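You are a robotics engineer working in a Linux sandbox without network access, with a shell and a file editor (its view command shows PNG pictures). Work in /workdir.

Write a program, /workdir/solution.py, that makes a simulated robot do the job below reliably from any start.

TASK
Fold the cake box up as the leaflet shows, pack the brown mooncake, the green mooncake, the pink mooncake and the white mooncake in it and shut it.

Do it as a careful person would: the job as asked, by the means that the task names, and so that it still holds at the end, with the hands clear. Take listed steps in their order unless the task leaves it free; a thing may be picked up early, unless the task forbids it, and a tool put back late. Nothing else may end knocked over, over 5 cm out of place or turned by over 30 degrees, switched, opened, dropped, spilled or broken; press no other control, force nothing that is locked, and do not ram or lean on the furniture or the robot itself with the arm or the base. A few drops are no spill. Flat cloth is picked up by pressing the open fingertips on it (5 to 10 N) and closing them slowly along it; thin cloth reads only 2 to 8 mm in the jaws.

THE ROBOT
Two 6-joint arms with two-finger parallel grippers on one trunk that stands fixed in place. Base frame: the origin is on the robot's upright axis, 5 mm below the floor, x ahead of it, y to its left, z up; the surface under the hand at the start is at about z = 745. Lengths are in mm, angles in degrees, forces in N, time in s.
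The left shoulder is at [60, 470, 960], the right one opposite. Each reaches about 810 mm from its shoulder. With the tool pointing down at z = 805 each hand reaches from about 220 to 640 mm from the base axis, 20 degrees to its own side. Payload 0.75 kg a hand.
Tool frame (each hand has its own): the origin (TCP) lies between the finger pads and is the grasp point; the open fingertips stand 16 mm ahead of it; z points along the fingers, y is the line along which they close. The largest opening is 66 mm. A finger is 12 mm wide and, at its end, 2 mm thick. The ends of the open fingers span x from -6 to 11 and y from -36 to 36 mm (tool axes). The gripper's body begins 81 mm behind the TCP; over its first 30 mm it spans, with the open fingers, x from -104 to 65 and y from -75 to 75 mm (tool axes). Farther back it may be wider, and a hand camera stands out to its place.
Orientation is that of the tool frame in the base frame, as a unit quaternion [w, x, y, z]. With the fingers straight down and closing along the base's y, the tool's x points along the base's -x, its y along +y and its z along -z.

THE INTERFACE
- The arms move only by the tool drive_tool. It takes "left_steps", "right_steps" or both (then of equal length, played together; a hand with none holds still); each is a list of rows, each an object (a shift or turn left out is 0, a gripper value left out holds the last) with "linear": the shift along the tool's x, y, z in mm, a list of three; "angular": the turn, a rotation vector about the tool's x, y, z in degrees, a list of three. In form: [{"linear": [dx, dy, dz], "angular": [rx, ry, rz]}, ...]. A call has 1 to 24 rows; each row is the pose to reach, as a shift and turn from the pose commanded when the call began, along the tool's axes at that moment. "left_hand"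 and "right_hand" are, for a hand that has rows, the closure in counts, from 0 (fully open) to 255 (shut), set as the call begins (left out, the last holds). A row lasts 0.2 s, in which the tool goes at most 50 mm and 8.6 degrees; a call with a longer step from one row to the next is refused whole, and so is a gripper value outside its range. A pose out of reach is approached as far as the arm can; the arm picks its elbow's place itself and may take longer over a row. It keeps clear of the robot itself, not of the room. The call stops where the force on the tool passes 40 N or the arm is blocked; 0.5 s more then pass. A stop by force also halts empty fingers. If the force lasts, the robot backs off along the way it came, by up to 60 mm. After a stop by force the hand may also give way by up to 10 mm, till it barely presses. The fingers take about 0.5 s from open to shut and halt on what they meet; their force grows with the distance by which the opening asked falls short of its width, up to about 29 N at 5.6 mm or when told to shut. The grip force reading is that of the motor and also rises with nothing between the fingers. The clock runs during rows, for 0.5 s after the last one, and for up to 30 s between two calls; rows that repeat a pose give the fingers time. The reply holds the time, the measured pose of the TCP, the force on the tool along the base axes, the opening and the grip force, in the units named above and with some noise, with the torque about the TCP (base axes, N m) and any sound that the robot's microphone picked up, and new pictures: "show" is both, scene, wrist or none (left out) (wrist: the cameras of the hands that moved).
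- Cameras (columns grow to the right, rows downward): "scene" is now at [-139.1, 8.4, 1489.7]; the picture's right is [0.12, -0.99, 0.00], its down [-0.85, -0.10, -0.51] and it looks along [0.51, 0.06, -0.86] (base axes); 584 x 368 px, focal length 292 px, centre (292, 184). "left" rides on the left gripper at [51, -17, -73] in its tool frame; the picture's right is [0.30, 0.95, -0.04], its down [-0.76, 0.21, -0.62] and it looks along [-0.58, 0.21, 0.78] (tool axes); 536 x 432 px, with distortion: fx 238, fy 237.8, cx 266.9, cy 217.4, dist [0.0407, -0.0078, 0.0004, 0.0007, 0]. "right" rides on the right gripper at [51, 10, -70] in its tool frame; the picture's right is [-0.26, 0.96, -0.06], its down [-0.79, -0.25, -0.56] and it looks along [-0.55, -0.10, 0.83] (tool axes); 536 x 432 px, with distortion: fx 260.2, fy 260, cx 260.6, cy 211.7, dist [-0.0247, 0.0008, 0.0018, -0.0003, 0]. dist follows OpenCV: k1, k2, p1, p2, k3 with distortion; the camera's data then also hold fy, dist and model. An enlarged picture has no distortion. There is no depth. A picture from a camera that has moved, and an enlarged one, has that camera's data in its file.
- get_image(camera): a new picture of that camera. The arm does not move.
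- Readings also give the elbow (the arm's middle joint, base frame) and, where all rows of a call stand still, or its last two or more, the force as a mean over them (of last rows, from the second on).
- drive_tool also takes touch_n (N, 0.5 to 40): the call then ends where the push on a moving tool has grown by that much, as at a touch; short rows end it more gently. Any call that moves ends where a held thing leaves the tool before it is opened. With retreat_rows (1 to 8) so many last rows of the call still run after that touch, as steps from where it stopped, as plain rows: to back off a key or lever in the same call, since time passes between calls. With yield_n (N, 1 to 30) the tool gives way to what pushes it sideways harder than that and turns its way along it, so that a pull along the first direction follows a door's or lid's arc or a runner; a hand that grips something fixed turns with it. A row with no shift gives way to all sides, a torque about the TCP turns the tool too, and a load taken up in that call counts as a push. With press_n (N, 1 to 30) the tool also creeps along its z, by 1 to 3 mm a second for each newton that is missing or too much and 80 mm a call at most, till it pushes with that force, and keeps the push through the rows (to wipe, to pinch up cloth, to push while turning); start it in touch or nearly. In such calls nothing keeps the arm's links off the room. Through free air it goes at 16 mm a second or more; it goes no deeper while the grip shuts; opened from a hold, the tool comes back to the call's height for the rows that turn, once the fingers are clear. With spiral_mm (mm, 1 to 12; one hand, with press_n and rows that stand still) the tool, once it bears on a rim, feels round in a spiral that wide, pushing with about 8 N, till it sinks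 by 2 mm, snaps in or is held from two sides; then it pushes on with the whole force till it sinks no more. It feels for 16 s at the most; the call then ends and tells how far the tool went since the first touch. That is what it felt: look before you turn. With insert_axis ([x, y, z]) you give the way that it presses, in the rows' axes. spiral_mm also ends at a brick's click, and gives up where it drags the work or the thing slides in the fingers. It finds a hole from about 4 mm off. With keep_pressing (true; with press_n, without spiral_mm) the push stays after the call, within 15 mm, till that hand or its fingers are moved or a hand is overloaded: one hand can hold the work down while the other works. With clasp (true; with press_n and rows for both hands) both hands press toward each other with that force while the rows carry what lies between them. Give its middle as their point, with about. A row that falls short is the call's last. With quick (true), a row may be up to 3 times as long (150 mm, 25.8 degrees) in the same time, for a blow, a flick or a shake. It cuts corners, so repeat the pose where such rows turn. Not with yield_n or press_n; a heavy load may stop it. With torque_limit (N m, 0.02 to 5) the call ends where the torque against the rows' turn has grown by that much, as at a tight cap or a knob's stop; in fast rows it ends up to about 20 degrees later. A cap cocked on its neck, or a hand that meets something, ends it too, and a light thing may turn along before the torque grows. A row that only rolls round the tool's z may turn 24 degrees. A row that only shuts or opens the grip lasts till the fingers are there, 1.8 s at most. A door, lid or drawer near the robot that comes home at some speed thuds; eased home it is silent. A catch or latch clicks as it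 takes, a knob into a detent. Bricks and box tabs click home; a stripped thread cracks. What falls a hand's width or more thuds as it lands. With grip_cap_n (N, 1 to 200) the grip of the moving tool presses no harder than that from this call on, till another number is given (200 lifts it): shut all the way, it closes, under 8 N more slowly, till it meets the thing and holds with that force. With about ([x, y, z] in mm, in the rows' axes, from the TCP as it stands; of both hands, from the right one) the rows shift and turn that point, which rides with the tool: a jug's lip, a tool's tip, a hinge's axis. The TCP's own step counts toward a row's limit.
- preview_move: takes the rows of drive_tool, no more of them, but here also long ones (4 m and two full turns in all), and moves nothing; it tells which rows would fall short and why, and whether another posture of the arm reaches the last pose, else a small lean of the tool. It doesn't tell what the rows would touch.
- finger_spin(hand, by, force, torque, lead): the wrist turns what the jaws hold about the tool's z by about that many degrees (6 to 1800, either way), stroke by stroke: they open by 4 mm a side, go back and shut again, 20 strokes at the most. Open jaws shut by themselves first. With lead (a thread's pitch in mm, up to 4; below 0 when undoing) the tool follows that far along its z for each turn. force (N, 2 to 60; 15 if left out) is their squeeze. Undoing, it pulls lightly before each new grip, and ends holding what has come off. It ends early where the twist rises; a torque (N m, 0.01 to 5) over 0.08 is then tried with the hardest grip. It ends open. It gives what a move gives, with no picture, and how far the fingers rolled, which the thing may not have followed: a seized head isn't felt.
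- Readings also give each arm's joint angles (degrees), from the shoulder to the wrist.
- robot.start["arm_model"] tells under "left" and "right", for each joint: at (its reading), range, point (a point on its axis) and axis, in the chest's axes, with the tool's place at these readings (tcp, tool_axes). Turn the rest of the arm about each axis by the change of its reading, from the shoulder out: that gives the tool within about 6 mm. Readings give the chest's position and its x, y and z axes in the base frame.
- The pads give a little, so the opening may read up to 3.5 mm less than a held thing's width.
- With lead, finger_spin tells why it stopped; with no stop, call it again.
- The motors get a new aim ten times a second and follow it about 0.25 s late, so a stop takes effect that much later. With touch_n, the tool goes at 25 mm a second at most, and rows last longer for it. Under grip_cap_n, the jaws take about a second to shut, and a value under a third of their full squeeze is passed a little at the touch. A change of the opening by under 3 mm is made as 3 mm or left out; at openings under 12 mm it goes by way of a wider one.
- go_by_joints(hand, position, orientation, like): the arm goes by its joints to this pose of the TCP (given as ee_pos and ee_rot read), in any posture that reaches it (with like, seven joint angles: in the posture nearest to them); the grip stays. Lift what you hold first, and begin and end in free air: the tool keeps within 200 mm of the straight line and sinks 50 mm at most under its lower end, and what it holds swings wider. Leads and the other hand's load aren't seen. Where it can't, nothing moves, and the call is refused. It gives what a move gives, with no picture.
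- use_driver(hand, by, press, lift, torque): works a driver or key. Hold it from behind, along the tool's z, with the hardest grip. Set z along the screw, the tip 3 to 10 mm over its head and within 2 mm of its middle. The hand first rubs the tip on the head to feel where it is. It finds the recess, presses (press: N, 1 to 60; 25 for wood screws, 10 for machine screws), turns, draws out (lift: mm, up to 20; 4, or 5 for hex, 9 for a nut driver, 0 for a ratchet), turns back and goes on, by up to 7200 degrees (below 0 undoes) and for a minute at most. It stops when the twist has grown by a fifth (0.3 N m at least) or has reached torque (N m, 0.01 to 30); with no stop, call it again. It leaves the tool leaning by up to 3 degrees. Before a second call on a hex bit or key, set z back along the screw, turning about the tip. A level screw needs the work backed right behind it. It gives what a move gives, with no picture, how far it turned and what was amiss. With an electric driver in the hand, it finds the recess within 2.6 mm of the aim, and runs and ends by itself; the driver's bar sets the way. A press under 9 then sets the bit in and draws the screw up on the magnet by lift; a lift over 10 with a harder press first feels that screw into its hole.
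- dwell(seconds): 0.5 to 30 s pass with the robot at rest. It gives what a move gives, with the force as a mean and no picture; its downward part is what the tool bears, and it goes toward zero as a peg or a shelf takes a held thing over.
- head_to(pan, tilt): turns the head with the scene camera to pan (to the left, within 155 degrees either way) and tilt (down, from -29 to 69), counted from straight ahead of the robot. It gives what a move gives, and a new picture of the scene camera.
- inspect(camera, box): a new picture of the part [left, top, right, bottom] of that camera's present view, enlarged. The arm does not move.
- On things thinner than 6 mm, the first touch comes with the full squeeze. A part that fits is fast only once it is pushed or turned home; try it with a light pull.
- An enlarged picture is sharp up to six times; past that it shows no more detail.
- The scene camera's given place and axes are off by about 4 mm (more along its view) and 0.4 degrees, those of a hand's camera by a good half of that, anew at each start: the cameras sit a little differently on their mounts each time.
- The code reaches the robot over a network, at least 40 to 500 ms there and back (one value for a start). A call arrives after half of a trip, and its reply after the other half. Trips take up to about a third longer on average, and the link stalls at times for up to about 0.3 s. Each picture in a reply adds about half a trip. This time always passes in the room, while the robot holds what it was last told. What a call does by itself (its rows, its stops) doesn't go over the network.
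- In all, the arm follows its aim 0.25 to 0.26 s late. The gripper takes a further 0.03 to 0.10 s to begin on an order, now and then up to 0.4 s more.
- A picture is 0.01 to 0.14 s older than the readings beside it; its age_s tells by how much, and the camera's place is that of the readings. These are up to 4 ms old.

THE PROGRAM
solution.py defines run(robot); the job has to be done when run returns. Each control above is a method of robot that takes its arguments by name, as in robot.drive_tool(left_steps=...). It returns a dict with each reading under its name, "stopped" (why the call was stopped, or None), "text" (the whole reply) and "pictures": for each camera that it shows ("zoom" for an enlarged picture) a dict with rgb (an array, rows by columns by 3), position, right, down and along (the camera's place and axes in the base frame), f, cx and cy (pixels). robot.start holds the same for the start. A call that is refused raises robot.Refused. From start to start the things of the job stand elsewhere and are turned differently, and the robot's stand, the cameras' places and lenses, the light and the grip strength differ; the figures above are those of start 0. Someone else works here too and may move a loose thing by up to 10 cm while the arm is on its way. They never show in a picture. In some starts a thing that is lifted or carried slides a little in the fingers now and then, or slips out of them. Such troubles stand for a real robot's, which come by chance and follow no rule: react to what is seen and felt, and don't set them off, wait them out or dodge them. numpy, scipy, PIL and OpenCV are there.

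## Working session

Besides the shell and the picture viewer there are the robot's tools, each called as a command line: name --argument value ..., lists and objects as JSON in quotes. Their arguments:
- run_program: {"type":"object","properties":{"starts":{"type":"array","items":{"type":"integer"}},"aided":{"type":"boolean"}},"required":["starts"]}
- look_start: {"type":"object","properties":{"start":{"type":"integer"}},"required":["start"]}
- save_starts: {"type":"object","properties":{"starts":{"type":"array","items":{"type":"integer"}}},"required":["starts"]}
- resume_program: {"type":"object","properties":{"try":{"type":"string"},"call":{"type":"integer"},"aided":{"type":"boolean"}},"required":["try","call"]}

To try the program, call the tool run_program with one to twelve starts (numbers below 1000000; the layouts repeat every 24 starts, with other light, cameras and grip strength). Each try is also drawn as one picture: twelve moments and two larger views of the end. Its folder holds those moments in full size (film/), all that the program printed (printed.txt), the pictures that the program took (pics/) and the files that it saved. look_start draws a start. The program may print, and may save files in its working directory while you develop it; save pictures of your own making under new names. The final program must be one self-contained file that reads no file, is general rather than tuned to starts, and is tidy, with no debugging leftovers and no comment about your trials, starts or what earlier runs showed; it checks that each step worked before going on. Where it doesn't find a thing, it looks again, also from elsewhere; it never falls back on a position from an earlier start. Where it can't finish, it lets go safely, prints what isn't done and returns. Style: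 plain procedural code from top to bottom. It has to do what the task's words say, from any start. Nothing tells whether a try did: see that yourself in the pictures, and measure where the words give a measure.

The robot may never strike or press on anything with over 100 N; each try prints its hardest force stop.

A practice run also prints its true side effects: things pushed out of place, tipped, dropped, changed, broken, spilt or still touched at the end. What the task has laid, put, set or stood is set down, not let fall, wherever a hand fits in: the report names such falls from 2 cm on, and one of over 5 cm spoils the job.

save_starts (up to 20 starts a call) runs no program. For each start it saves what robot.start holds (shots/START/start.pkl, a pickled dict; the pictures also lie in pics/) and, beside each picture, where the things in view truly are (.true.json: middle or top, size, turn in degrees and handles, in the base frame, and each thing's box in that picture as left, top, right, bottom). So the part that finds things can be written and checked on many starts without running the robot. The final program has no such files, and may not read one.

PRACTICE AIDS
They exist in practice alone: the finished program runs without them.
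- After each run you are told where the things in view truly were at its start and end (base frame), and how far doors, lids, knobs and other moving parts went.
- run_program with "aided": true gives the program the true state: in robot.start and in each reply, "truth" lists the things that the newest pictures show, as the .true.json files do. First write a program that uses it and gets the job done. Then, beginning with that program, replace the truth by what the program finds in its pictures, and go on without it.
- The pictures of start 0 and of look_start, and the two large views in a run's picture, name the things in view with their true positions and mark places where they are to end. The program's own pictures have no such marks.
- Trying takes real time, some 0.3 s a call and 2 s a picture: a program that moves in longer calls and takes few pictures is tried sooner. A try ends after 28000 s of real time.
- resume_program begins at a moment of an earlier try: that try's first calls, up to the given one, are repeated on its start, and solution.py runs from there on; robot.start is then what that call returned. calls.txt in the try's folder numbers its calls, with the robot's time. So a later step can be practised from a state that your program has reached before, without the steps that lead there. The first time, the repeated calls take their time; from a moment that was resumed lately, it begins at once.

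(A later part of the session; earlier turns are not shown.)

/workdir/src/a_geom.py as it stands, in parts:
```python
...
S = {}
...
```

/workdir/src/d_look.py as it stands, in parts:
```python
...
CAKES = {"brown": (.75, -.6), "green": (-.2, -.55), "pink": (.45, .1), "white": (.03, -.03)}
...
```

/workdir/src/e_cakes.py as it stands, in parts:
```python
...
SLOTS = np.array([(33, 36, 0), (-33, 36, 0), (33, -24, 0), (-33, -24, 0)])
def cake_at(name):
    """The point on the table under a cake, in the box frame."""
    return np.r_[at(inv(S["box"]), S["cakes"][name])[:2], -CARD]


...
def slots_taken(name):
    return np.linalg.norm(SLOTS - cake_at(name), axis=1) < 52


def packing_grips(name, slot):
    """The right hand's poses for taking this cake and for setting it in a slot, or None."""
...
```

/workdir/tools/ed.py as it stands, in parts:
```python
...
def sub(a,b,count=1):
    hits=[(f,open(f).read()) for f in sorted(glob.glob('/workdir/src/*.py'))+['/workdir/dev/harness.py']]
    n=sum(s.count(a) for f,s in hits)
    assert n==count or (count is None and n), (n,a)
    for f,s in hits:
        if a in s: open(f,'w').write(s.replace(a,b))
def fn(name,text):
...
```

```bash
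cd /workdir && cat src/a_geom.py src/b_motion.py
```

```text
"""Folds the roll-end cake box, packs the four mooncakes and shuts it.

Lengths are in mm, angles in degrees, forces in N. Poses are 4 x 4 matrices. The box frame has its origin
on the middle of the box's floor, with y toward the lid and z up. A hand's pose is that of the point
between its fingertips.
"""
from contextlib import suppress
from itertools import product

import cv2
import numpy as np
from scipy.optimize import least_squares, linear_sum_assignment
from scipy.spatial.distance import cdist
from scipy.spatial.transform import Rotation

X, Y, Z = np.eye(3)
HANDS = ("left", "right")
SIDE = {"left": 1, "right": -1}

# What the program knows of the robot and the work; run() fills it.
S = {}


# ---------------------------------------------------------------- geometry

def unit(v):
    return np.asarray(v, float) / np.linalg.norm(v)


def sin(a):
    return np.sin(np.radians(a))


def cos(a):
    return np.cos(np.radians(a))


def bearing(x, y):
    return np.degrees(np.arctan2(y, x))


def rot(axis, angle):
    return cv2.Rodrigues(unit(axis) * np.radians(angle))[0]


def pose(R, p):
    T = np.eye(4)
    T[:3, :3], T[:3, 3] = R, p
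    return T


def shift(p):
    return pose(np.eye(3), p)


def inv(T):
    return np.linalg.inv(T)


def at(T, points):
    return np.asarray(points, float) @ T[:3, :3].T + T[:3, 3]


def twist(v):
    """The pose of a shift v[:3] and a rotation vector v[3:]."""
    return pose(cv2.Rodrigues(np.radians(v[3:]))[0], v[:3])


def untwist(T):
    return np.r_[T[:3, 3], Rotation.from_matrix(T[:3, :3]).as_rotvec(degrees=True)]


def between(A, B, u):
    return A @ twist(u * untwist(inv(A) @ B))


def apart(A, B):
    """Distance and angle between two poses."""
    return np.linalg.norm(untwist(inv(A) @ B).reshape(2, 3), axis=1)


def level(x, y, z, turn):
    return pose(rot(Z, turn), [x, y, z])


def heading(T):
    return bearing(T[0, 0], T[1, 0])


# ---------------------------------------------------------------- the box

def mirrored(half):
    return half + [(-x, y) for x, y in reversed(half)]


def box_panels():
    """Each panel's parent, a point of its crease, the direction away from the crease, and its flat outline."""
    rows = {
        "floor": (None, (0, 0), Y, mirrored([(86.5, -76.6), (86.5, 76.6)])),
        "front wall": ("floor", (0, -76.6), -Y, mirrored([(88.5, -127.5), (88.5, -76.6)])),
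        "wall top": ("front wall", (0, -127.5), -Y, mirrored([(84, -134.3), (84.4, -127.5)])),
        "inner wall": ("wall top", (0, -134.3), -Y, mirrored(
            [(29.7, -183.5), (32.7, -186.5), (63, -186.5), (66, -183.5), (81, -183.5), (84, -134.3)])),
        "back wall": ("floor", (0, 76.6), Y, mirrored([(86.7, 76.6), (86.7, 127.5)])),
        "lid": ("back wall", (0, 127.5), Y, mirrored([(82.6, 127.5), (82.6, 271)])),
        "lid flap": ("lid", (0, 271), Y, mirrored([(77, 271), (65.3, 313)])),
    }
    side = [(86.5, -73.1), (138, -73.1), (138, 73.1), (86.5, 73.1)]
    ear = [(136, 73.1), (136, 112.5), (126, 132.5), (90.3, 132.5), (90.3, 73.1)]
    wing = [(82.1, 135), (91, 136.5), (99, 141.5), (108, 151), (117, 164.5), (125.3, 181), (125.3, 247), (82.1, 265)]
    for name, s in (("left", -1), ("right", 1)):
        rows[name + " side"] = ("floor", (86.5 * s, 0), s * X, np.multiply(side, (s, 1)))
        rows[name + " wing"] = ("lid", (82.1 * s, 214), s * X, np.multiply(wing, (s, 1)))
        for end, t in ((" front ear", -1), (" back ear", 1)):
            rows[name + end] = (name + " side", (86.5 * s, 73.1 * t), t * Y, np.multiply(ear, (s, t)))
    panels = {}
    for name, (parent, crease, out, outline) in rows.items():
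        outline = np.array(outline, np.float32)
        if cv2.contourArea(outline, True) < 0:
            outline = outline[::-1].copy()
        panels[name] = {"parent": parent, "crease": np.r_[crease, -CARD / 2], "out": out, "outline": outline}
    return panels


CARD = 3
PANELS = box_panels()


def on_blank(p):
    return any(cv2.pointPolygonTest(q["outline"], (float(p[0]), float(p[1])), False) >= 0 for q in PANELS.values())


def panel_edges(name):
    """The ends and the outward normal of each edge of a flat panel."""
    corners = np.pad(PANELS[name]["outline"].astype(float), ((0, 0), (0, 1)))
    return [(a, b, unit(np.cross(b - a, Z))) for a, b in zip(corners, np.roll(corners, -1, 0))]


def panel_faces(name):
    """The corners, normal and redness of each face of a flat panel; cut edges are not red."""
    edges = panel_edges(name)
    top = np.array([a for a, _, _ in edges])
    rims = [(np.array([a, b, b - CARD * Z, a - CARD * Z]), n, 1 if on_blank((a + b + n) / 2) else .45)
            for a, b, n in edges]
    return rims + [(top, Z, 1), (top - CARD * Z, -Z, 1)]


FACES = {name: panel_faces(name) for name in PANELS}


def folded(name, angles):
    """The motion that takes a panel from the flat blank to its place at these fold angles."""
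    panel = PANELS[name]
    if panel["parent"] is None:
        return np.eye(4)
    R = rot([panel["out"][1], -panel["out"][0], 0], angles[name])
    return folded(panel["parent"], angles) @ pose(R, panel["crease"] - R @ panel["crease"])


# ---------------------------------------------------------------- the arms

TIP = shift([2.5, 0, 16])
DOWN = np.diag([-1., 1, -1])


def shoulder(hand):
    return np.array([60., 470 * SIDE[hand], 960])


def span(hand, p):
    """How far a point of the base frame lies from the hand's shoulder, seen from above."""
    return np.hypot(*(p - shoulder(hand))[:2])


def forward(hand, q):
    """The tool's pose, the elbow and the wrist at six joint angles."""
    s = SIDE[hand]
    upper = rot(Z, -s * q[0]) @ rot(Y, q[1])
    fore = upper @ rot(Y, q[2] - 90)
    R = fore @ rot(X, -s * q[3]) @ rot(Y, q[4]) @ rot(X, -s * q[5]) @ rot(Y, 90)
    elbow = shoulder(hand) + upper @ [59.55, 0, 300]
    wrist = elbow + 300 * fore[:, 0]
    return pose(R, wrist + 199.7 * R[:, 2]), elbow, wrist


def joints_for(hand, T):
    """The six joint angles for a tool pose; beyond reach, those of the stretched arm."""
    s = SIDE[hand]
    w = at(T, [0, 0, -199.7]) - shoulder(hand)
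    a, b = 305.85, 300
    d = min(np.linalg.norm(w), a + b - 1e-3)
    swing, rise = bearing(w[0], w[1]), bearing(np.hypot(w[0], w[1]), w[2])
    upper = 78.773 - rise - np.degrees(np.arccos((a * a + d * d - b * b) / (2 * a * d)))
    fore = np.degrees(np.arccos((b * b + d * d - a * a) / (2 * b * d))) - rise
    M = (rot(Z, swing) @ rot(Y, fore)).T @ T[:3, :3] @ rot(Y, -90)
    return np.array([-s * swing, upper, fore + 90 - upper, -s * bearing(-M[2, 0], M[1, 0]),
                     np.degrees(np.arccos(np.clip(M[0, 0], -1, 1))), -s * bearing(M[0, 2], M[0, 1])])


def tool(azimuth, tilt, roll=0):
    """The fingers pointing down, tipped toward an azimuth and rolled about themselves."""
    return rot(Z, azimuth) @ rot(Y, -tilt) @ DOWN @ rot(Z, roll)


# ---------------------------------------------------------------- moving

# Stiffness of the joints, in N m a radian.
STIFFNESS = np.array([65, 255, 240, 78, 37, 10.4])
JOINT_RANGE = [-174, -100, 8, -174, -104, -174], [174, 69.5, 175, 174, 125, 174]


def read_pose(hand):
    w, x, y, z = S["reply"][hand + "_ee_rot"]
    return pose(Rotation.from_quat([x, y, z, w]).as_matrix(), S["reply"][hand + "_ee_pos"])


def read_joints(hand):
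    """The joint angles, finer than they are reported."""
    T = read_pose(hand)
    T[:3, :3] = between(T, forward(hand, np.delete(S["reply"][hand + "_joint angles"], 2))[0], .5)[:3, :3]
    return joints_for(hand, T)


def opening(hand):
    return S["reply"][hand + "_finger_gap"]


def stand(hand, errors):
    """How the arm as a whole sits off its nominal place."""
    return shift(shoulder(hand)) @ twist(errors[6:12]) @ shift(-shoulder(hand))


def true_pose(hand, q, errors):
    """The tool's pose at these joint readings, given the errors of the joints, the stand and the camera."""
    return stand(hand, errors) @ forward(hand, q + errors[:6])[0]


def readings_for(hand, T):
    """The joint readings at which the fingertips truly take a pose in the box frame."""
    errors = S["errors"][hand]
    return joints_for(hand, inv(stand(hand, errors)) @ S["box"] @ T @ inv(TIP)) - errors[:6]


def reachable(hand, T):
    """Whether the fingertips can take a pose in the box frame with a margin at every joint."""
    q = readings_for(hand, T)
    within = np.all(q > [-100, -30, 36, -85, 17 + abs(q[3]) / 8, -165]) and np.all(q < [100, 68, 140, 85, 121, 165])
    return within and forward(hand, q)[2][0] > 200


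def here(hand):
    return inv(S["box"]) @ true_pose(hand, read_joints(hand), S["errors"][hand]) @ TIP


def slack(hand, q):
    """The least and the most by which each joint rests off its command, from weight and friction."""
    T, elbow, wrist = forward(hand, q)
    e, f, t = np.diff([shoulder(hand), elbow, wrist, T[:3, 3]], axis=0) @ rot(Z, -SIDE[hand] * q[0])[:, 0]
    return (np.array([-.31, -.05 + .0013 * e + .0007 * f, .08, -.1, -.05 + .0015 * t, -.28]),
            np.array([.31, .2 + .005 * e + .0026 * f + .001 * t, .62 + .0013 * f, .1, .18 + .0015 * t, .22]))


def give(hand, q, force):
    """How far the joints give when the fingertips push with this force."""
    p = np.array([at(forward(hand, q + e)[0], TIP[:3, 3]) for e in np.eye(7, 6) * .01])
    return np.degrees((p[:6] - p[6]) / np.radians(.01) / 1000 @ force / STIFFNESS)


def subdivide(ways, mm, deg):
    """Splits the hands' equally long lists of poses into steps of at most mm and deg, without the first pose."""
    steps = {hand: [] for hand in ways}
    for legs in zip(*(zip(way, way[1:]) for way in ways.values())):
        count = int(max(np.max(apart(A, B) / (mm, deg)) for A, B in legs)) + 1
        for hand, (A, B) in zip(ways, legs):
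            steps[hand] += [between(A, B, (k + 1) / count) for k in range(count)]
    return steps


def padded(ways):
    count = max(len(way) for way in ways.values())
    return {hand: way + way[-1:] * (count - len(way)) for hand, way in ways.items()}


def drive(commands, gaps, rest, **options):
    """Plays tool poses in the base frame and rest rows after them; returns why it was stopped, or None."""
    rows = subdivide(padded({hand: [S["command"][hand]] + way for hand, way in commands.items()}), 48, 8.4)
    rows = {hand: way + way[-1:] * rest for hand, way in rows.items()}
    for hand, gap in gaps.items():
        options[hand + "_hand"] = round(255 * (1 - float(np.clip(gap / 66, 0, 1))))
    for first in range(0, max(map(len, rows.values())), 24):
        for hand, way in rows.items():
            steps = [untwist(inv(S["command"][hand]) @ T).tolist() for T in way[first:first + 24]]
            options[hand + "_steps"] = [{"linear": v[:3], "angular": v[3:]} for v in steps]
        reply = S["reply"] = S["robot"].drive_tool(**options)
        S["command"].update({hand: way[first:first + 24][-1] for hand, way in rows.items()})
        S["clicks"] += reply["text"].count("click")
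        if reply["stopped"] or "out of reach" in reply["text"]:
            return reply["stopped"] or "a pose was out of reach"
    return None


def commands_for(hand, way, force):
    """The commands that make the soft arm follow a way in the box frame and come to push with this force."""
    before = S["push"][hand]
    ramp = int(np.linalg.norm(force - before) / 4.01) + 1
    last = read_joints(hand)
    low, high = slack(hand, last)
    lag = np.clip((high - last + joints_for(hand, S["command"][hand])) / (high - low), 0, 1)
    commands = []
    for k, T in enumerate(way + way[-1:] * (ramp - len(way))):
        q = readings_for(hand, T)
        lag, last = np.clip(lag + (q - last) / .15, 0, 1), q
        low, high = slack(hand, q)
        lead = give(hand, q, S["box"][:3, :3] @ (before + (force - before) * min(1, (k + 1) / ramp)))
        q = q + lead - high + np.clip(lag + lead / .3, 0, 1) * (high - low)
        commands.append(forward(hand, np.clip(q, *JOINT_RANGE))[0])
    S["aim"][hand], S["push"][hand] = S["box"] @ way[-1], force
    return commands


def note_stop():
    """After a stop both hands hold where they are, and their commands are only roughly known."""
    for hand in HANDS:
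        q = read_joints(hand)
        S["command"][hand], S["push"][hand] = forward(hand, q - np.mean(slack(hand, q), 0))[0], 0 * Z
        S["adrift"].add(hand)


def move_both(ways, gaps=None, forces=None, mm=30, deg=6, rest=0, loaded=False, **options):
    """Moves the hands through lists of poses in the box frame, by at most mm and deg a row.

    A stop raises RuntimeError. The exception is card that slides out of the jaws, as it is meant to in folding:
    then both hands take up their aims and forces again.
    """
    steps = subdivide(padded({hand: [here(hand)] + way for hand, way in ways.items()}), mm, deg) if ways else {}
    commands = {hand: [S["command"][hand]] for hand in gaps or {}}
    for hand, way in steps.items():
        commands[hand] = commands_for(hand, way, (forces or {}).get(hand, 0 * Z))
    for _ in range(4):
        stop = drive(commands, gaps or {}, rest, **options)
        if stop is None:
            return
        forces = dict(S["push"])
        note_stop()
        if loaded or "left the tool" not in stop:
            break
        steps = subdivide({hand: [here(hand), inv(S["box"]) @ S["aim"][hand]] for hand in HANDS}, min(mm, 10), deg)
        commands = {hand: commands_for(hand, steps[hand], forces[hand]) for hand in HANDS}
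    raise RuntimeError(stop)


def move(hand, *way, gap=None, press=0, **options):
    """Moves one hand through poses in the box frame, pressing down with so many newtons."""
    move_both({hand: list(way)} if way else {}, None if gap is None else {hand: gap}, {hand: -press * Z}, **options)


def swing(hand, T, **options):
    """Goes to a pose through free air, with every joint turning evenly."""
    errors = S["errors"][hand]
    way = np.linspace(read_joints(hand), readings_for(hand, T), 7)[1:]
    move(hand, *(inv(S["box"]) @ true_pose(hand, q, errors) @ TIP for q in way), mm=45, deg=8, **options)


def jump(hand, T):
    """Sends the tool to a pose in the base frame outright, so that its command is known exactly."""
    x, y, z, w = Rotation.from_matrix(T[:3, :3]).as_quat().tolist()
    for _ in range(4):
        S["reply"] = S["robot"].go_by_joints(hand=hand, position=T[:3, 3].tolist(), orientation=[w, x, y, z],
                                             like=np.insert(joints_for(hand, T), 2, 0).tolist())
        if not S["reply"]["stopped"]:
            S["command"][hand], S["aim"][hand], S["push"][hand] = T, S["box"] @ here(hand), 0 * Z
            S["adrift"].discard(hand)
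            return
        note_stop()
    raise RuntimeError(S["reply"]["stopped"])


def rise(hand, height=90, **options):
    """Lifts the fingertips clear of the box. After a stop, this is where the hand's command is set anew."""
    T = here(hand)
    if T[2, 3] < height - 5:
        move(hand, shift((height - T[2, 3]) * Z) @ T, **options)
    if hand in S["adrift"]:
        jump(hand, shift(10 * Z) @ read_pose(hand))


def aside(hand):
    return pose(DOWN, [300, 560 * SIDE[hand], 980])


def safe_height():
    return max(120, box_points(S["angles"])[:, 2].max() + 30)


def go_aside(hand):
    if apart(here("left"), here("right"))[0] < 250:
        T = shift(max(65 - here(hand)[2, 3], 0) * Z) @ here(hand)
        move(hand, T, shift([0, 170 * SIDE[hand], max(safe_height() - T[2, 3], 0)]) @ T)
    rise(hand, safe_height())
    T = inv(S["box"]) @ aside(hand) @ TIP
    if apart(here(hand), T)[0] > 40:
        swing(hand, T)
        jump(hand, aside(hand))


def park(*hands):
    """Takes the hands out of the scene camera's view, first away from each other."""
    for hand in hands:
        if not attempt([hand], go_aside, hand):
            go_aside(hand)


def wait(seconds):
    S["reply"] = S["robot"].dwell(seconds=seconds)
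    if S["reply"]["stopped"]:
        note_stop()


def let_go(hand):
    """Eases the jaws open and draws the hand back from whatever it touches."""
    T = here(hand)
    for back, wider in ((6, 6), (45, 20)) if T[2, 3] < 100 else ():
        with suppress(RuntimeError):
            move(hand, T @ shift(-back * Z), gap=opening(hand) + wider, mm=10)


def attempt(hands, skill, *arguments):
    """Runs a skill and tells whether it ran through; if not, these hands let go, so that it can be tried again."""
    try:
        skill(*arguments)
        return True
    except RuntimeError:
        for hand in hands:
            let_go(hand)
        return False


def facing(hand, p):
    """The direction from the hand's shoulder to a point, as an azimuth in the box frame."""
    return bearing(*(np.asarray(p) - at(inv(S["box"]), shoulder(hand)))[:2])


def astride(hand, p, direction):
    """The fingers pointing down at a point and closing along a direction, with the lesser roll of the wrist."""
    choices = [tool(bearing(*direction[:2]) + turn, 0) for turn in (-90, 90)]
    return min(choices, key=lambda R: abs(readings_for(hand, pose(R, p))[5]))


def leaned(hand, T):
    """The pose with the hand leaning toward its shoulder, as far as the arm needs to reach it."""
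    axis = rot(Z, facing(hand, T[:3, 3])) @ -Y
    for angle in np.arange(0, 60, .5):
        U = pose(rot(axis, angle) @ T[:3, :3], T[:3, 3])
        if readings_for(hand, U)[2] > 46:
            break
    return U
```

```bash
cd /workdir && cat src/c_vision.py; cat dev/xlid2.py; cat tools/b.py; cat tools/ed.py
```

```text
# ---------------------------------------------------------------- seeing the box

def stated_pose(picture):
    u, _, vt = np.linalg.svd(np.stack([picture["right"], picture["down"], picture["along"]], 1))
    return pose(u @ vt, picture["position"])


def pixels(picture, C, points):
    """Where points lie in a picture taken from the camera pose C."""
    d = (np.asarray(points, float) - C[:3, 3]) @ C[:3, :3]
    z = np.maximum(d[..., 2], 1)
    x, y = d[..., 0] / z, d[..., 1] / z
    if picture.get("dist") is not None:
        k1, k2, p1, p2, k3 = picture["dist"]
        r = np.minimum(x * x + y * y, 3.5)
        g = 1 + r * (k1 + r * (k2 + r * k3))
        x, y = x * g + 2 * p1 * x * y + p2 * (r + 2 * x * x), y * g + p1 * (r + 2 * y * y) + 2 * p2 * x * y
    uv = [picture["cx"] - .5 + picture["f"] * x, picture["cy"] - .5 + picture.get("fy", picture["f"]) * y]
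    return np.clip(np.stack(uv, -1), -5000, 5000)


def sample(image, uv):
    return cv2.remap(image.astype(np.float32), uv.astype(np.float32), None, cv2.INTER_LINEAR)


def blur(image, sigma):
    return cv2.GaussianBlur(image, (0, 0), sigma)


def disc(radius):
    return cv2.getStructuringElement(cv2.MORPH_ELLIPSE, (2 * radius + 1, 2 * radius + 1))


def redness(picture):
    """How much each pixel looks like the card (0 to 1), and where the dark robot is not in the way."""
    red, green = (blur(picture["rgb"][..., k].astype(np.float32) + 1, .7) for k in (0, 1))
    table = green >= np.percentile(green, 80)
    red, green = red / np.median(red[table]), green / np.median(green[table])
    card = np.clip((1 - green / red) / .58, 0, 1)
    dark = cv2.erode(np.float32(blur(red, 1) < np.where(blur(card, 1) < .5, .4, .12)), disc(2))
    return card * (1 - dark), 1 - cv2.dilate(dark, disc(5))


def draw_box(picture, C, angles):
    """The redness and the shade that a camera at C, in the box frame, would see of the box at these fold angles."""
    height, width = picture["rgb"].shape[:2]
    nearness = np.zeros((2 * height, 2 * width), np.float32)
    image = np.dstack([nearness, nearness])
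    f, centre = 2 * picture["f"], 2 * np.array([picture["cx"], picture["cy"]]) - .5
    for name, faces in FACES.items():
        T = inv(C) @ folded(name, angles)
        for corners, normal, value in faces:
            p, n = at(T, corners), T[:3, :3] @ normal
            if n @ p[0] > -10:
                continue
            uv = centre + f * p[:, :2] / p[:, 2:]
            u0, v0 = np.maximum(uv.min(0), 0).astype(int)
            u1, v1 = np.minimum(uv.max(0) + 2, nearness.shape[::-1]).astype(int)
            if u1 <= u0 or v1 <= v0:
                continue
            face = np.zeros((v1 - v0, u1 - u0), np.uint8)
            cv2.fillPoly(face, [np.round((uv - (u0, v0)) * 16).astype(np.int32)], 1, shift=4)
            shade = value * min(.36 * (1 - C[2, :3] @ n) ** 3, .55)
            n = n / (n @ p[0])
            near = np.add.outer(np.float32(n[1] * (np.arange(v0, v1) - centre[1]) / f + n[2]),
                                np.float32(n[0] * (np.arange(u0, u1) - centre[0]) / f)) * face
            image[v0:v1, u0:u1][near > nearness[v0:v1, u0:u1]] = value, shade
            np.maximum(nearness[v0:v1, u0:u1], near, out=nearness[v0:v1, u0:u1])
    return cv2.resize(image, (width, height), interpolation=cv2.INTER_AREA)


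def fit_box(picture, C, hidden, B, angles, search):
    """Fits the box's place and fold angles to a scene picture; search maps panels to the range of angles to try.

    Returns the pose, the angles and the share of the box's area that the fit leaves unexplained.
    """
    card, clear = redness(picture)[0], np.float32(~hidden)
    card = np.minimum(card / np.median(np.r_[card[card > .5], 1]), 1)
    red = blur(picture["rgb"][..., 0].astype(np.float32), .7)
    shade = .8 * card * np.clip(1 - red / np.percentile(np.r_[red[card > .7], 255], 75), 0, 1)
    seen, names = np.float32(np.dstack([card, shade])), list(search)
    x = np.array([B[0, 3], B[1, 3], heading(B)] + [angles[name] for name in names], float)
    steps = np.array([1, 1, .3] + [.5 if name in ("back wall", "lid") else 1.5 for name in names])

    def drawn(x):
        return draw_box(picture, inv(level(x[0], x[1], B[2, 3], x[2])) @ C, {**angles, **dict(zip(names, x[3:]))})

    def misfit(x, scale):
        d = (drawn(x) - seen) * clear[..., None]
        return blur(cv2.resize(d, None, fx=1 / scale, fy=1 / scale, interpolation=cv2.INTER_AREA), 1).ravel()

    def refine(x, count, scale):
        d = np.diag(steps * scale * .7)[:count]
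        J = np.stack([misfit(x + e, scale) - misfit(x - e, scale) for e in d]) / 2
        H = J @ J.T + .3 / scale * np.eye(count)
        for _ in range(4):
            x = x - np.clip(np.linalg.solve(H, J @ misfit(x, scale)), -2, 2) @ d
        return x

    for scale in (16, 6, 3, 2):
        for name, (low, high) in search.items():
            alone = np.r_[0, 0, 0, [other == name for other in names]]
            beyond = np.r_[0, 0, 0, [other in search and PANELS[other]["parent"] == name for other in names]]
            for change in np.unique([alone, alone - beyond], axis=0)[::-1]:
                tried = [x + (angle - x @ alone) * change for angle in np.linspace(low, high, int(high - low) // 4 + 2)]
                x = min(tried, key=lambda x: np.sum(misfit(x, 1) ** 2))
        x = refine(x, 3, scale)
    for scale in (2, 1):
        x = refine(x, len(x), scale)
    box = drawn(x)[..., 0] * clear
    unexplained = np.sum((np.abs(box - card) > .5) * cv2.dilate(box, disc(8)) * clear) / (box.sum() + 1)
    return level(x[0], x[1], B[2, 3], x[2]), {**angles, **dict(zip(names, x[3:]))}, unexplained


def fit_camera(picture, C, angles, reach):
    """Fits a camera's pose in the box frame to the edges of the panels that lie flat, searched within reach pixels.

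    Returns the pose and the weights of its errors, or None if too few edges are seen.
    """
    points = [(a + unit(b - a) * u, n) for name in PANELS if np.allclose(folded(name, angles), np.eye(4))
              for a, b, n in panel_edges(name) for u in np.arange(2, np.linalg.norm(b - a) - 1, 4)]
    points, normals = np.array([(p, n) for p, n in points if not on_blank(p + 5 * n)]).transpose(1, 0, 2)
    card, clear = redness(picture)
    layers = np.dstack([picture["rgb"][..., 0].astype(float) - picture["rgb"][..., 1], card, clear])
    v = np.zeros(6)
    for width in np.r_[np.geomspace(reach, 3, 7), 3]:
        uv = pixels(picture, C @ twist(v), points)
        along = pixels(picture, C @ twist(v), points + np.cross(Z, normals)) - uv
        along /= np.linalg.norm(along, axis=1, keepdims=True) + 1e-9
        across = along[:, ::-1] * (-1, 1)
        t = np.arange(-width - 3, width + 3.1, .5)
        line = uv[:, None] + t[:, None] * across[:, None]
        tone, red, free = sum(sample(layers, line + k * along[:, None]) for k in (-1, 0, 1)).transpose(2, 0, 1) / 3
        t, drop = t[6:-6], tone[:, 4:-8] - tone[:, 8:-4]
        score = drop * (red[:, :-12] > .6) * (red[:, 12:] < .45) * (free[:, :-12] + free[:, 12:] > 1.99)
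        score *= 1 - .5 * np.abs(t) / width
        k, i = np.arange(len(uv)), np.clip(score.argmax(1), 1, len(t) - 2)
        before, peak, after = drop[k, i - 1], drop[k, i], drop[k, i + 1]
        offset = t[i] + .25 * np.clip((before - after) / np.minimum(before - 2 * peak + after, -1e-3), -2, 2)
        found = score[k, i] > 8
        if found.sum() < 25:
            return None
        edge = (uv + offset[:, None] * across)[found]
        prior = np.diag([15.] * 3 + [4.] * 3) ** 2
        for _ in range(4):
            r = [np.sum((pixels(picture, C @ twist(v + e), points[found]) - edge) * across[found], 1)
                 for e in np.eye(7, 6) * .01]
            J, r = (r[:6] - r[6]) / .01, r[6]
            weight = 1 / (1 + (5 * r / width) ** 2) * (3 / width) ** 2
            H = (J * weight) @ J.T + inv(prior)
            v = v - np.linalg.solve(H, J @ (weight * r) + inv(prior) @ v)
    if np.median(np.abs(r)) > .6:
        return None
    play = np.diag([.3] * 3 + [.1] * 3) * (picture.get("dist") is not None)
    return C @ twist(v), np.linalg.cholesky(inv(inv(H) + play ** 2)).T



_k, _n, _keep = pickle.loads(CFG['state'])
_keep['box'] = level(405, -21, _keep['box'][2, 3], 8)
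_keep['angles'].update({a: 89 for a in PANELS if 'ear' in a or 'side' in a})
_keep['angles'].update({'front wall': 89.5, 'wall top': 82, 'inner wall': 97, 'left wing': 88, 'right wing': 88, 'lid flap': 58, 'back wall': 15, 'lid': 10})
CFG['state'] = pickle.dumps((5, 700, _keep))
_raise = raise_back_wall


def raise_back_wall():
    look({"back wall": (0, 92), "lid": (-8, 48)})
    keep_at("middle")
    _raise()


_mb = move_both


def move_both(ways, gaps=None, forces=None, **k):
    names = [n for n, _ in stack()]
    if len(ways.get('left', ())) > 2 and ('push_lid' in names or 'lead_by_flap' in names):
        for T in ways['left'][::-1][::2 if 'lead_by_flap' in names else 1][::-1]:
            _mb(dict(ways, left=[T]), gaps, forces, **dict(k, rest=k.get('rest', 0) * (T is ways['left'][-1])))
    else:
        _mb(ways, gaps, forces, **k)
"""b.py final | b.py [spy=a,b] [last=N] [from=RUN:START:CALL] [x=file]"""
import sys,glob,pickle
src=''.join(open(f).read() for f in sorted(glob.glob('/workdir/src/*.py')))
a=dict(x.split('=') for x in sys.argv[1:] if '=' in x)
if 'final' not in sys.argv:
    src+=open('/workdir/dev/harness.py').read()
    if 'spy' in a: src+=f"\nCFG['spy']={a['spy'].split(',')}\n"
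    if 'last' in a: src+=f"\nCFG['last']={a['last']}\n"
    if 'eye' in a: src+=f"\nCFG['eye']={a['eye']}\n"
    if 'from' in a:
        r,s,c=a['from'].split(':')
        src+=f"\nCFG['state']={pickle.load(open(f'/workdir/runs/{int(r):03d}_start{s}/states.pkl','rb'))[int(c)]!r}\n"
    if 'x' in a: src+=open('/workdir/dev/'+a['x']+'.py').read()
compile(src,'solution.py','exec')
open('/workdir/solution.py','w').write(src)
print(len(src.split('\n')),'lines')
import glob
def sub(a,b,count=1):
    hits=[(f,open(f).read()) for f in sorted(glob.glob('/workdir/src/*.py'))+['/workdir/dev/harness.py']]
    n=sum(s.count(a) for f,s in hits)
    assert n==count or (count is None and n), (n,a)
    for f,s in hits:
        if a in s: open(f,'w').write(s.replace(a,b))
def fn(name,text):
    import re
    for f in sorted(glob.glob('/workdir/src/*.py')):
        s=open(f).read()
        m=re.search(r'^def %s\(.*?(?=\n\n\n|\n?\Z)'%name,s,re.S|re.M)
        if m:
            if text: s=s[:m.start()]+text.strip('\n')+s[m.end():]
            else: s=s[:m.start()-3]+s[m.end():]
            open(f,'w').write(s);return
    assert 0,name
```

```bash
cd /workdir && python3 - <<'EOF'
import sys;sys.path.insert(0,'tools')
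from ed import *
sub("""            for change in np.unique([alone, alone - beyond], axis=0)[::-1]:
""","""            changes = [alone, alone - beyond, alone - (1.5 if name == "back wall" else 1) * beyond]
            for change in np.unique(changes, axis=0)[::-1]:
""")
fn('packed','''
def in_box(name):
    return name in S["cakes"] and name not in S["tipped"] and np.all(np.abs(cake_at(name)[:2]) < (68, 56))


def packed(name):
    """Whether the cake is upright in the box and leaves room for the others.

    One that fell in, or lies where the lid's flap goes, is to be set down anew if the hand can take it.
    """
    if not in_box(name):
        return False
    if (name in S["loose"] or cake_at(name)[1] < -40) and packing_grips(name, SLOTS[0]):
        return False
    return slots_taken(name).sum() < 2 or all(map(in_box, CAKES))
''')
EOF
cat dev/harness.py; cat tools/r.sh; python3 tools/b.py from=79:2411:143 x=xlid2 spy=push_lid
```

```text
# ================================================================ development harness
import pickle, sys, time, traceback
np.set_printoptions(suppress=True, precision=1, linewidth=200)
SHORT = {'left side': 'LS', 'right side': 'RS', 'left front ear': 'LF', 'right front ear': 'RF', 'left back ear': 'LB', 'right back ear': 'RB', 'front wall': 'FW', 'wall top': 'WT',
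         'inner wall': 'IW', 'back wall': 'BW', 'lid': 'LID', 'left wing': 'LW', 'right wing': 'RW', 'lid flap': 'FL'}
H = {'n': 0, 'truth': {}, 'states': {}, 't0': time.time(), 'looks': []}
CFG = dict(spy=(), first=0, last=99, state=None)


def say(*a):
    with open('report.txt', 'a') as f:
        print(*a, file=f)


def fmt(v, n=0):
    return ','.join(f'{x:.{n}f}' for x in v)


def felt(h):
    q = read_joints(h)
    e = q - joints_for(h, H['cmd'][h])
    e = e - np.clip(e, *slack(h, q))
    J = np.stack([np.radians(give(h, q, f)) * STIFFNESS for f in np.eye(3)], 1)
    w = np.array([.15, 2.5, 1.5, .3, .15, 1])
    return np.linalg.lstsq(J / w[:, None], np.radians(e) * STIFFNESS / w, rcond=None)[0] @ S['box'][:3, :3]


def stack():
    f, out = sys._getframe(1), []
    while f:
        out.append((f.f_code.co_name, f.f_lineno))
        f = f.f_back
    return out


def where():
    skip = {'where', 'move', 'move_both', 'h_move_both', 'h_look', 'swing', 'drive', 'call', 'look', 'zoom', 'rise', 'jump', 'wait', 'stack'}
    return next(f'{n}:{l}' for n, l in stack() if n not in skip)


class Proxy:
    def __init__(self, robot):
        self.robot, self.start, self.Refused = robot, robot.start, robot.Refused

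    def __getattr__(self, name):
        def call(**kw):
            try:
                r = getattr(self.robot, name)(**kw)
            except self.Refused as e:
                say(H['n'], '!! REFUSED', where(), name, e)
                raise
            H['n'] += 1
            for t in r.get('truth') or []:
                H['truth'][t['name'].replace('cake box ', '').replace('lid wing', 'wing')] = dict(t, n=H['n'])
            odd = [l for l in r['text'].split('\n') if 'heard' in l or 'out of reach' in l]
            if r.get('stopped') or odd:
                say(H['n'], '!!', where(), (r.get('stopped') or '')[:110], *[o[:150] for o in odd])
            return r
        return call


def true_angles():
    T = H['truth']
    return ' '.join(f"{v}{T[k]['now']:.0f}" for k, v in SHORT.items() if k in T and T[k]['n'] >= H['n'] - 2 and abs(T[k]['now']) > .5)


def true_box():
    b = H['truth'].get('cake box')
    if not b or b['n'] != H['n']:
        return ''
    return f"box {fmt(at(inv(S['box']), b['centre']))} y{b['yaw'] - heading(S['box']):.0f} t{b['tilt']}"


_move_both, _look, _survey, _attempt, _calibrate, _plan = move_both, look, survey, attempt, calibrate, plan_stations


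def h_move_both(ways, gaps=None, *a, **k):
    _move_both(ways, gaps, *a, **k)
    H['cmd'] = S['command']
    low = [h for h in HANDS if (h in ways or h in (gaps or {})) and (here(h)[2, 3] < 75 or any(n in CFG['spy'] for n, _ in stack()))]
    if not low:
        return
    s = f"{H['n']} . {where()}"
    for h in low:
        p = here(h)[:3, 3]
        s += f" | {h[0]} {fmt(p, 1)} e {fmt(p - (inv(S['box']) @ S['aim'][h])[:3, 3], 1)} g{opening(h):.0f}/{S['reply'][h + '_grip_force']:.0f} F {fmt(felt(h))}"
        if np.linalg.norm(S['reply'][h + '_force']) > 22:
            s += f" R {fmt(S['reply'][h + '_force'])}"
    if any(n in CFG['spy'] for n, _ in stack()):
        zoom(at(S['box'], CFG.get('eye', 1.1 * np.r_[box_points(S['angles']), [[110, 0, 80], [-110, 0, 0]]])))
        s += ' | ' + true_angles() + ' ' + true_box()
    say(s)


def h_look(search=None):
    before = (S['box'], dict(S['angles']))
    try:
        p = _look(search)
    except RuntimeError:
        say(H['n'], '!! look failed', S['misfit'], true_angles(), true_box())
        raise
    T = H['truth']
    s = ' '.join(f"{v}{S['angles'][k]:.0f}" + (f"({T[k]['now']:.0f})" if k in T and T[k]['n'] >= H['n'] - 2 and abs(T[k]['now'] - S['angles'][k]) > 2.5 else '')
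                 for k, v in SHORT.items() if S['angles'][k] or (k in T and abs(T[k]['now']) > 2.5))
    say(f"{H['n']} L {where()} t{S['reply']['t']:.0f} at {fmt(S['box'][:2, 3])},{heading(S['box']):.0f} m{S['misfit']:.2f} {s} | {true_box()}")
    C = camera('scene', None, S['errors'])
    H['looks'].append(dict(n=H['n'], pic={k: v for k, v in p.items()}, C=C, hidden=np.packbits(hiding(p, C)), q={h: read_joints(h) for h in HANDS}, cakes=dict(S['cakes']), before=before, search=search, box=S['box'], angles=dict(S['angles']), truth=dict(T)))
    return p


def h_survey(*a):
    _survey(*a)
    T = H['truth']
    say(f"{H['n']} S", ' '.join(f"{k} {fmt(p[:2])}" + (f"({fmt(p[:2] - T[k + ' mooncake']['centre'][:2])})" + f"TILT{T[k + ' mooncake']['tilt']:.0f}" * (T[k + ' mooncake']['tilt'] > 3) if k + ' mooncake' in T else '') + ('n' + fmt(S['tipped'][k], 1) if k in S['tipped'] else '') + '*' * (k in S['loose']) for k, p in S['cakes'].items()))


def h_attempt(hands, skill, *a):
    def wrapped(*a):
        try:
            return skill(*a)
        except RuntimeError as e:
            say(H['n'], '!! attempt failed', skill.__name__, str(e)[:80])
            raise
    return _attempt(hands, wrapped, *a)


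def h_calibrate(reach):
    ok = _calibrate(reach)
    b = H['truth'].get('cake box')
    say(H['n'], 'C', ok, [sum(v[0] == n for v in S['views']) for n in ('left', 'right', 'scene')], *(fmt(S['errors'][h][:6], 1) for h in HANDS), f"z {S['box'][2, 3]:.1f}", b and b['centre'][2] + 1.5)
    return ok


def h_plan():
    _plan()
    say(H['n'], 'P', *(f'{k} {fmt(T[:2, 3])}' for k, T in S['stations'].items()))


_ff, _fb = find_flowers, fit_box


def fit_box(*a):
    r = _fb(*a)
    S['misfit'] = r[2]
    return r


def find_flowers(picture, C, xs, ys):
    r = _ff(picture, C, xs, ys)
    if not r and ys[0] - xs[0] < 100 or any(s < .33 for s, _ in r):
        say(H['n'], 'K', round(ys[0] - xs[0]), *(f'{s:.2f}@{fmt(p[:2])}' for s, p in r))
    return r


move_both, look, survey, attempt, calibrate, plan_stations = h_move_both, h_look, h_survey, h_attempt, h_calibrate, h_plan


def checkpoint(k):
    keep = {a: b for a, b in S.items() if a not in ('robot', 'reply', 'scene', 'bare')}
    keep['scene'] = {a: b for a, b in S['scene'].items() if a != 'rgb'}
    H['states'][H['n']] = pickle.dumps((k, H['n'], keep))
    pickle.dump(H['states'], open('states.pkl', 'wb'))
    say(f"{H['n']} == step {k} t{S['reply']['t']:.0f} real {time.time() - H['t0']:.0f}")


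def run(robot):
    proxy, first = Proxy(robot), 0
    try:
        if CFG['state']:
            first, H['n'], keep = pickle.loads(CFG['state'])
            S.update(keep, robot=proxy)
            S.setdefault('tipped', {}); S.setdefault('loose', set())
            S['scene']['rgb'] = np.zeros((368, 584, 3), np.uint8)
            wait(.5)
        else:
            begin(proxy)
        for k, (name, step) in enumerate(STEPS):
            if first <= k <= CFG['last']:
                perform(globals()[step.__name__])
                checkpoint(k + 1)
        print('done')
    except Exception as e:
        print('FAILED', H['n'], repr(e)[:150])
        say(H['n'], '!! FAILED', traceback.format_exc() if not isinstance(e, RuntimeError) else e)
    pickle.dump(H['looks'], open('looks.pkl', 'wb'))
# r.sh RUN START FROM TO [pattern]
cd /workdir; awk -v a=$3 -v b=$4 '$1>=a && $1<=b' runs/$(printf %03d $1)_start$2/report.txt | grep -E "${5:-.}" | sed -E "s/(${DROP:-LF|RF})-?[0-9]+(\([0-9-]+\))? //g; s/ [a-z_]+:([0-9]+)/ \1/" | cut -c1-${W:-175}
1991 lines
```

resume_program --try "078_start2411" --call 716 --aided true

```text
start 2411: the program ran to its end; ended at 1730 s after 190 calls; force stops 0; side effects: none; picture: runs/086_start2411/film.png
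truly, at the start (base frame, mm): cake box middle [486.0, 288.0, 735.0], turned -32.0 degrees; brown mooncake middle [423.0, -79.0, 747.0], turned -118.0 degrees; cake box inside top [487.0, 289.0, 736.0], turned -32.0 degrees; green mooncake middle [290.0, -183.0, 747.0], turned -1.0 degrees; pink mooncake middle [583.0, -70.0, 747.0], turned 150.0 degrees; white mooncake middle [529.0, 21.0, 747.0], turned -173.0 degrees; cake box left front ear middle [336.0, 260.0, 735.0], turned to -0.0 degrees (shut 90.0, open 0.0); cake box wall top middle [416.0, 176.0, 735.0], turned to -0.0 degrees (shut 90.0, open 0.0); cake box front wall middle [431.0, 201.0, 735.0], turned to -0.0 degrees (shut 90.0, open 0.0); cake box inner wall middle [401.0, 152.0, 735.0], turned to -0.0 degrees (shut 90.0, open 0.0); cake box left side middle [391.0, 347.0, 735.0], turned to -0.0 degrees (shut 90.0, open 0.0); cake box right front ear middle [526.0, 141.0, 735.0], turned to -0.0 degrees (shut 90.0, open 0.0); cake box left back ear middle [445.0, 433.0, 735.0], turned to 0.0 degrees (shut 90.0, open 0.0); cake box right side middle [581.0, 228.0, 735.0], turned to -0.0 degrees (shut 90.0, open 0.0); cake box back wall middle [540.0, 374.0, 735.0], turned to -0.0 degrees (shut 90.0, open 0.0); cake box right back ear middle [635.0, 314.0, 735.0], turned to 0.0 degrees (shut 90.0, open 0.0)
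truly, at the end (base frame, mm): cake box middle [399.0, -20.0, 735.0], turned 8.0 degrees
truly, parts that move: cake box left front ear turns from 90 (shut) to 0 (open) degrees: -0 at the start, -0 to -0 on the way, -0 at the end; cake box wall top turns from 90 (shut) to 0 (open) degrees: -0 at the start, -0 to 82.4 on the way, 82.4 at the end; cake box front wall turns from 90 (shut) to 0 (open) degrees: -0 at the start, -0 to 90.6 on the way, 89.5 at the end; cake box inner wall turns from 90 (shut) to 0 (open) degrees: -0 at the start, -0 to 96.7 on the way, 96.7 at the end; cake box left side turns from 90 (shut) to 0 (open) degrees: -0 at the start, -0 to 89.4 on the way, 89.4 at the end; cake box right front ear turns from 90 (shut) to 0 (open) degrees: -0 at the start, -0 to -0 on the way, -0 at the end; cake box left back ear turns from 90 (shut) to 0 (open) degrees: 0 at the start, 0 to 90.3 on the way, 89.6 at the end; cake box right side turns from 90 (shut) to 0 (open) degrees: -0 at the start, -0 to 89.4 on the way, 89.4 at the end
done
```

```bash
cd /workdir && DROP='LF|RF|LS|RS|LB|RB|FW|WT|IW' W=190 sh tools/r.sh 86 2411 700 760; echo ...; DROP='LF|RF|LS|RS|LB|RB|FW|WT|IW' W=190 sh tools/r.sh 86 2411 845 920
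```

```text
702 L 1976 t1402 at 404,-26,8 m0.01 BW14 LID39 LW88 RW88 FL58 | box 2,5,-2 y-0 t0
704 . 1601 | r 29.7,-79.1,49.4 e -0.3,-0.1,-2.6 g11/0 F -1,-1,-1
705 . 1602 | r 30.5,-74.5,50.5 e 0.5,-1.5,-1.5 g11/0 F 0,-0,-1
706 . 1603 | r 30.9,-74.6,45.9 e 0.9,-1.6,-1.1 g13/4 F 1,1,5
707 . 1648 | l -14.9,527.8,209.5 e -0.5,1.2,0.0 g0/16 F -0,0,-3 | BW14 LID38 RW88 box 2,7,-2 y1 t0
709 . 1648 | l -9.5,474.8,202.7 e 0.3,1.5,1.4 g0/16 F -1,1,-1 | BW14 LID38 RW88 box 2,7,-2 y1 t0
711 . 1648 | l -8.9,427.1,198.0 e 0.2,1.1,0.4 g0/17 F -1,1,-3 | BW14 LID38 RW88 FL59 box 2,7,-2 y1 t0
713 . 1648 | l -11.1,386.9,195.9 e 0.1,1.1,0.0 g0/17 F -1,1,-5 | BW14 RW88 FL59 box 2,7,-2 y1 t0
715 . 1648 | l -14.5,355.1,194.2 e 0.4,1.3,0.2 g0/16 F -2,2,-4 | BW14 LID38 RW88 FL59 box 2,7,-2 y1 t0
717 . 1648 | l -19.7,331.5,190.4 e 0.3,1.5,0.4 g0/16 F -4,4,-4 | BW14 LID38 FL59 box 2,7,-2 y1 t0
719 . 1649 | l -21.0,215.5,98.6 e -1.0,1.8,-2.5 g0/16 F 1,-1,-1 | BW14 LID38 LW89 RW88 FL59 box 2,7,-2 y1 t0
721 . 1650 | l -23.7,127.9,128.8 e -3.7,-4.3,2.7 g0/16 F 2,-2,-1 | r 31.0,-74.3,45.9 e 1.0,-1.3,-1.1 g13/4 F 2,-2,5 | BW25 LID66 LW89 RW88 FL59 box 2,7,-2 y1 t0
723 . 1650 | l -22.3,122.8,79.6 e -2.3,-7.5,8.4 g0/16 F -1,2,-2 | r 31.2,-73.6,46.2 e 1.2,-0.6,-0.8 g12/4 F 2,-1,5 | BW28 LID68 LW89 RW88 FL59 box 3,6,-2 y1 t0
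725 . 1650 | l -24.9,124.4,45.5 e -4.9,-4.8,4.3 g0/17 F 2,-4,-5 | r 31.3,-73.6,46.1 e 1.3,-0.6,-0.9 g13/4 F 2,-1,5 | BW30 LID68 LW89 RW88 FL59 box 3,6,-2 y1 t0
727 . 1650 | l -24.3,124.3,24.0 e -4.3,-3.2,4.6 g0/16 F -4,7,4 | r 31.3,-73.5,46.1 e 1.3,-0.5,-0.9 g12/4 F 2,-1,5 | BW34 LID46 LW89 RW88 box 3,6,-2 y1 t0
729 . 1650 | l -24.2,122.8,25.6 e -4.2,1.3,-3.1 g0/16 F -1,3,-0 | r 31.3,-73.5,46.2 e 1.3,-0.5,-0.8 g12/4 F 2,-1,5 | BW37 LID44 LW89 RW88 box 3,6,-2 y1 t0
731 . 1650 | l -24.0,113.8,35.3 e -4.0,0.2,-1.1 g0/16 F -2,5,2 | r 31.3,-73.5,46.2 e 1.3,-0.5,-0.8 g12/4 F 2,-1,5 | BW52 LID43 LW89 RW88 box 3,6,-2 y1 t0
733 . 1650 | l -22.1,103.1,42.5 e -2.1,-1.2,0.2 g0/16 F -3,8,3 | r 31.3,-73.5,46.2 e 1.3,-0.5,-0.8 g12/4 F 2,-1,5 | BW66 LID43 LW89 RW88 box 3,6,-2 y1 t0
735 . 1650 | l -22.5,92.6,47.8 e -2.5,-1.3,1.8 g0/16 F -2,5,4 | r 31.3,-73.4,46.2 e 1.3,-0.4,-0.8 g12/3 F 2,-1,5 | BW79 LID43 LW89 RW88 box 3,6,-2 y1 t0
737 . 1650 | l -21.9,79.4,53.4 e -1.9,-3.5,6.0 g0/16 F -2,5,4 | r 31.3,-73.4,46.2 e 1.3,-0.4,-0.8 g12/4 F 2,-1,5 | BW89 LID44 LW89 RW88 FL60 box 3,6,-2 y1 t0
739 . 1650 | l -23.8,64.8,69.9 e -3.8,-3.8,2.0 g0/16 F 2,-3,-4 | r 31.3,-73.4,46.2 e 1.3,-0.4,-0.8 g13/4 F 2,-1,5 | BW88 LID48 LW89 FL60 box 3,6,-2 y1 t0
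751 L 1674 t1466 at 400,-28,8 m0.02 BW46 LID43 LW88 RW88 FL58 | box 1,4,-2 y-0 t0
751 == step 6 t1466 real 109
753 L 946 t1471 at 401,-28,8 m0.02 BW46 LID43 LW88 RW88 FL58 | box 1,4,-2 y-0 t0
755 S brown 513,-332(0,-7) green 581,-382(1,-8) pink 584,-76(1,-6) white 512,-252(0,-7)
757 . 1031 | r 68.4,-317.7,58.5 e 1.2,-0.2,-0.5 g66/0 F -1,-0,3
758 . 1065 | r 66.3,-314.8,9.3 e 0.8,0.5,0.3 g66/0 F 1,0,-2
759 . 1066 | r 65.7,-313.7,8.5 e 0.2,1.5,-0.5 g48/4 F 0,0,-1
760 . 1069 | r 65.6,-316.7,52.5 e 0.1,-1.5,-0.5 g48/4 F 0,0,-0
...
845 . 1650 | l -25.4,115.3,145.6 e -5.4,-3.3,2.6 g0/16 F -2,4,-1 | r 32.9,-75.3,46.0 e 2.9,-2.3,-1.0 g13/4 F 1,-2,4 | BW46 LID44 LW89 RW88 FL60 box 3,4,-2 y1 t0
847 . 1650 | l -24.5,107.1,95.8 e -4.5,-9.5,7.8 g0/16 F -4,7,1 | r 33.0,-75.2,45.9 e 3.0,-2.2,-1.1 g13/4 F 2,-2,5 | BW50 LID46 LW89 RW88 FL60 box 3,4,-2 y1 t0
849 . 1650 | l -24.4,105.8,66.6 e -4.4,-9.7,8.6 g0/16 F 1,-1,-2 | r 33.0,-75.1,45.9 e 3.0,-2.1,-1.1 g13/4 F 2,-2,5 | BW54 LID46 LW89 RW88 FL60 box 3,4,-2 y1 t0
851 . 1650 | l -25.7,107.3,41.2 e -5.7,-6.6,4.9 g0/16 F 0,-0,-2 | r 33.0,-74.9,46.0 e 3.0,-1.9,-1.0 g13/4 F 2,-1,5 | BW58 LID46 LW89 RW88 FL60 box 3,4,-2 y1 t0
853 . 1650 | l -22.6,104.5,42.8 e -2.6,-3.9,2.7 g0/17 F -0,2,2 | r 33.1,-75.0,46.0 e 3.1,-2.0,-1.0 g13/4 F 2,-2,5 | BW62 LID46 LW89 RW88 box 3,4,-2 y1 t0
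855 . 1650 | l -23.7,99.3,44.9 e -3.7,-3.2,1.7 g0/16 F -2,4,2 | r 33.1,-74.8,46.2 e 3.1,-1.8,-0.8 g13/3 F 3,-1,6 | BW68 LID46 LW89 RW88 box 3,4,-2 y1 t0
857 . 1650 | l -23.3,93.3,47.8 e -3.3,-2.9,2.3 g0/16 F -1,4,3 | r 33.0,-74.8,46.1 e 3.0,-1.8,-0.9 g13/4 F 3,-1,6 | BW74 LID46 LW89 RW88 box 3,4,-2 y1 t0
859 . 1650 | l -22.6,86.4,51.1 e -2.6,-3.3,4.2 g0/16 F -4,10,7 | r 33.0,-74.8,46.1 e 3.0,-1.8,-0.9 g13/4 F 3,-1,6 | BW80 LID46 LW89 RW88 FL60 box 3,4,-2 y1 t0
861 . 1650 | l -22.4,78.9,53.2 e -2.4,-4.1,5.8 g0/16 F -6,13,8 | r 33.0,-74.8,46.1 e 3.0,-1.8,-0.9 g13/4 F 3,-1,6 | BW87 LID47 LW89 FL60 box 3,4,-2 y1 t0
863 . 1650 | l -23.4,66.6,70.3 e -3.4,-4.3,1.5 g0/16 F 2,-3,-4 | r 33.0,-74.8,46.1 e 3.0,-1.8,-0.9 g13/4 F 3,-1,6 | BW84 LID47 LW89 FL60 box 3,4,-2 y1 t0
867 L 1684 t1682 at 399,-22,7 m0.05 BW90 LID65 LW82(89) RW97(88) FL57(60) | box 0,3,-2 y2 t0
870 . 1700 | l 21.7,96.1,38.0 e 1.7,1.1,-2.0 g0/17 F 5,-8,-8
871 . 1701 | l 20.5,84.5,37.9 e 0.5,1.5,-2.1 g0/16 F 3,-5,-4
872 . 1705 | l 20.0,83.5,38.7 e -0.0,0.5,-1.3 g0/16 F -1,2,-3
873 . 1705 | l 21.0,83.0,39.8 e 1.0,-0.0,-0.2 g0/16 F 3,-4,-5
874 . 1705 | l 21.6,83.3,39.4 e 1.6,0.3,-0.6 g0/16 F 6,-9,-7
875 . 1705 | l 20.4,84.0,39.3 e 0.4,1.0,-0.7 g0/16 F -1,2,-1
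876 . 1705 | l 19.8,84.1,39.1 e -0.2,1.1,-0.9 g0/16 F -5,9,3
877 . 1705 | l 19.6,84.0,38.6 e -0.4,1.0,-1.4 g0/16 F -6,11,4 | r 20.4,-50.9,69.8 e 0.4,-0.4,-1.1 g28/2 F -1,-2,-3
879 . 1708 | r 17.8,-59.0,52.7 e -2.2,1.1,0.0 g28/0 F 0,0,1
880 . 1709 | r 17.4,-59.4,50.4 e -2.6,0.7,-2.3 g30/0 F 0,1,6
890 L 1722 t1730 at 399,-23,7 m0.12 BW89 LID94 LW82 RW97 FL75 | box 1,3,-2 y1 t0
890 == step 8 t1730 real 515
```

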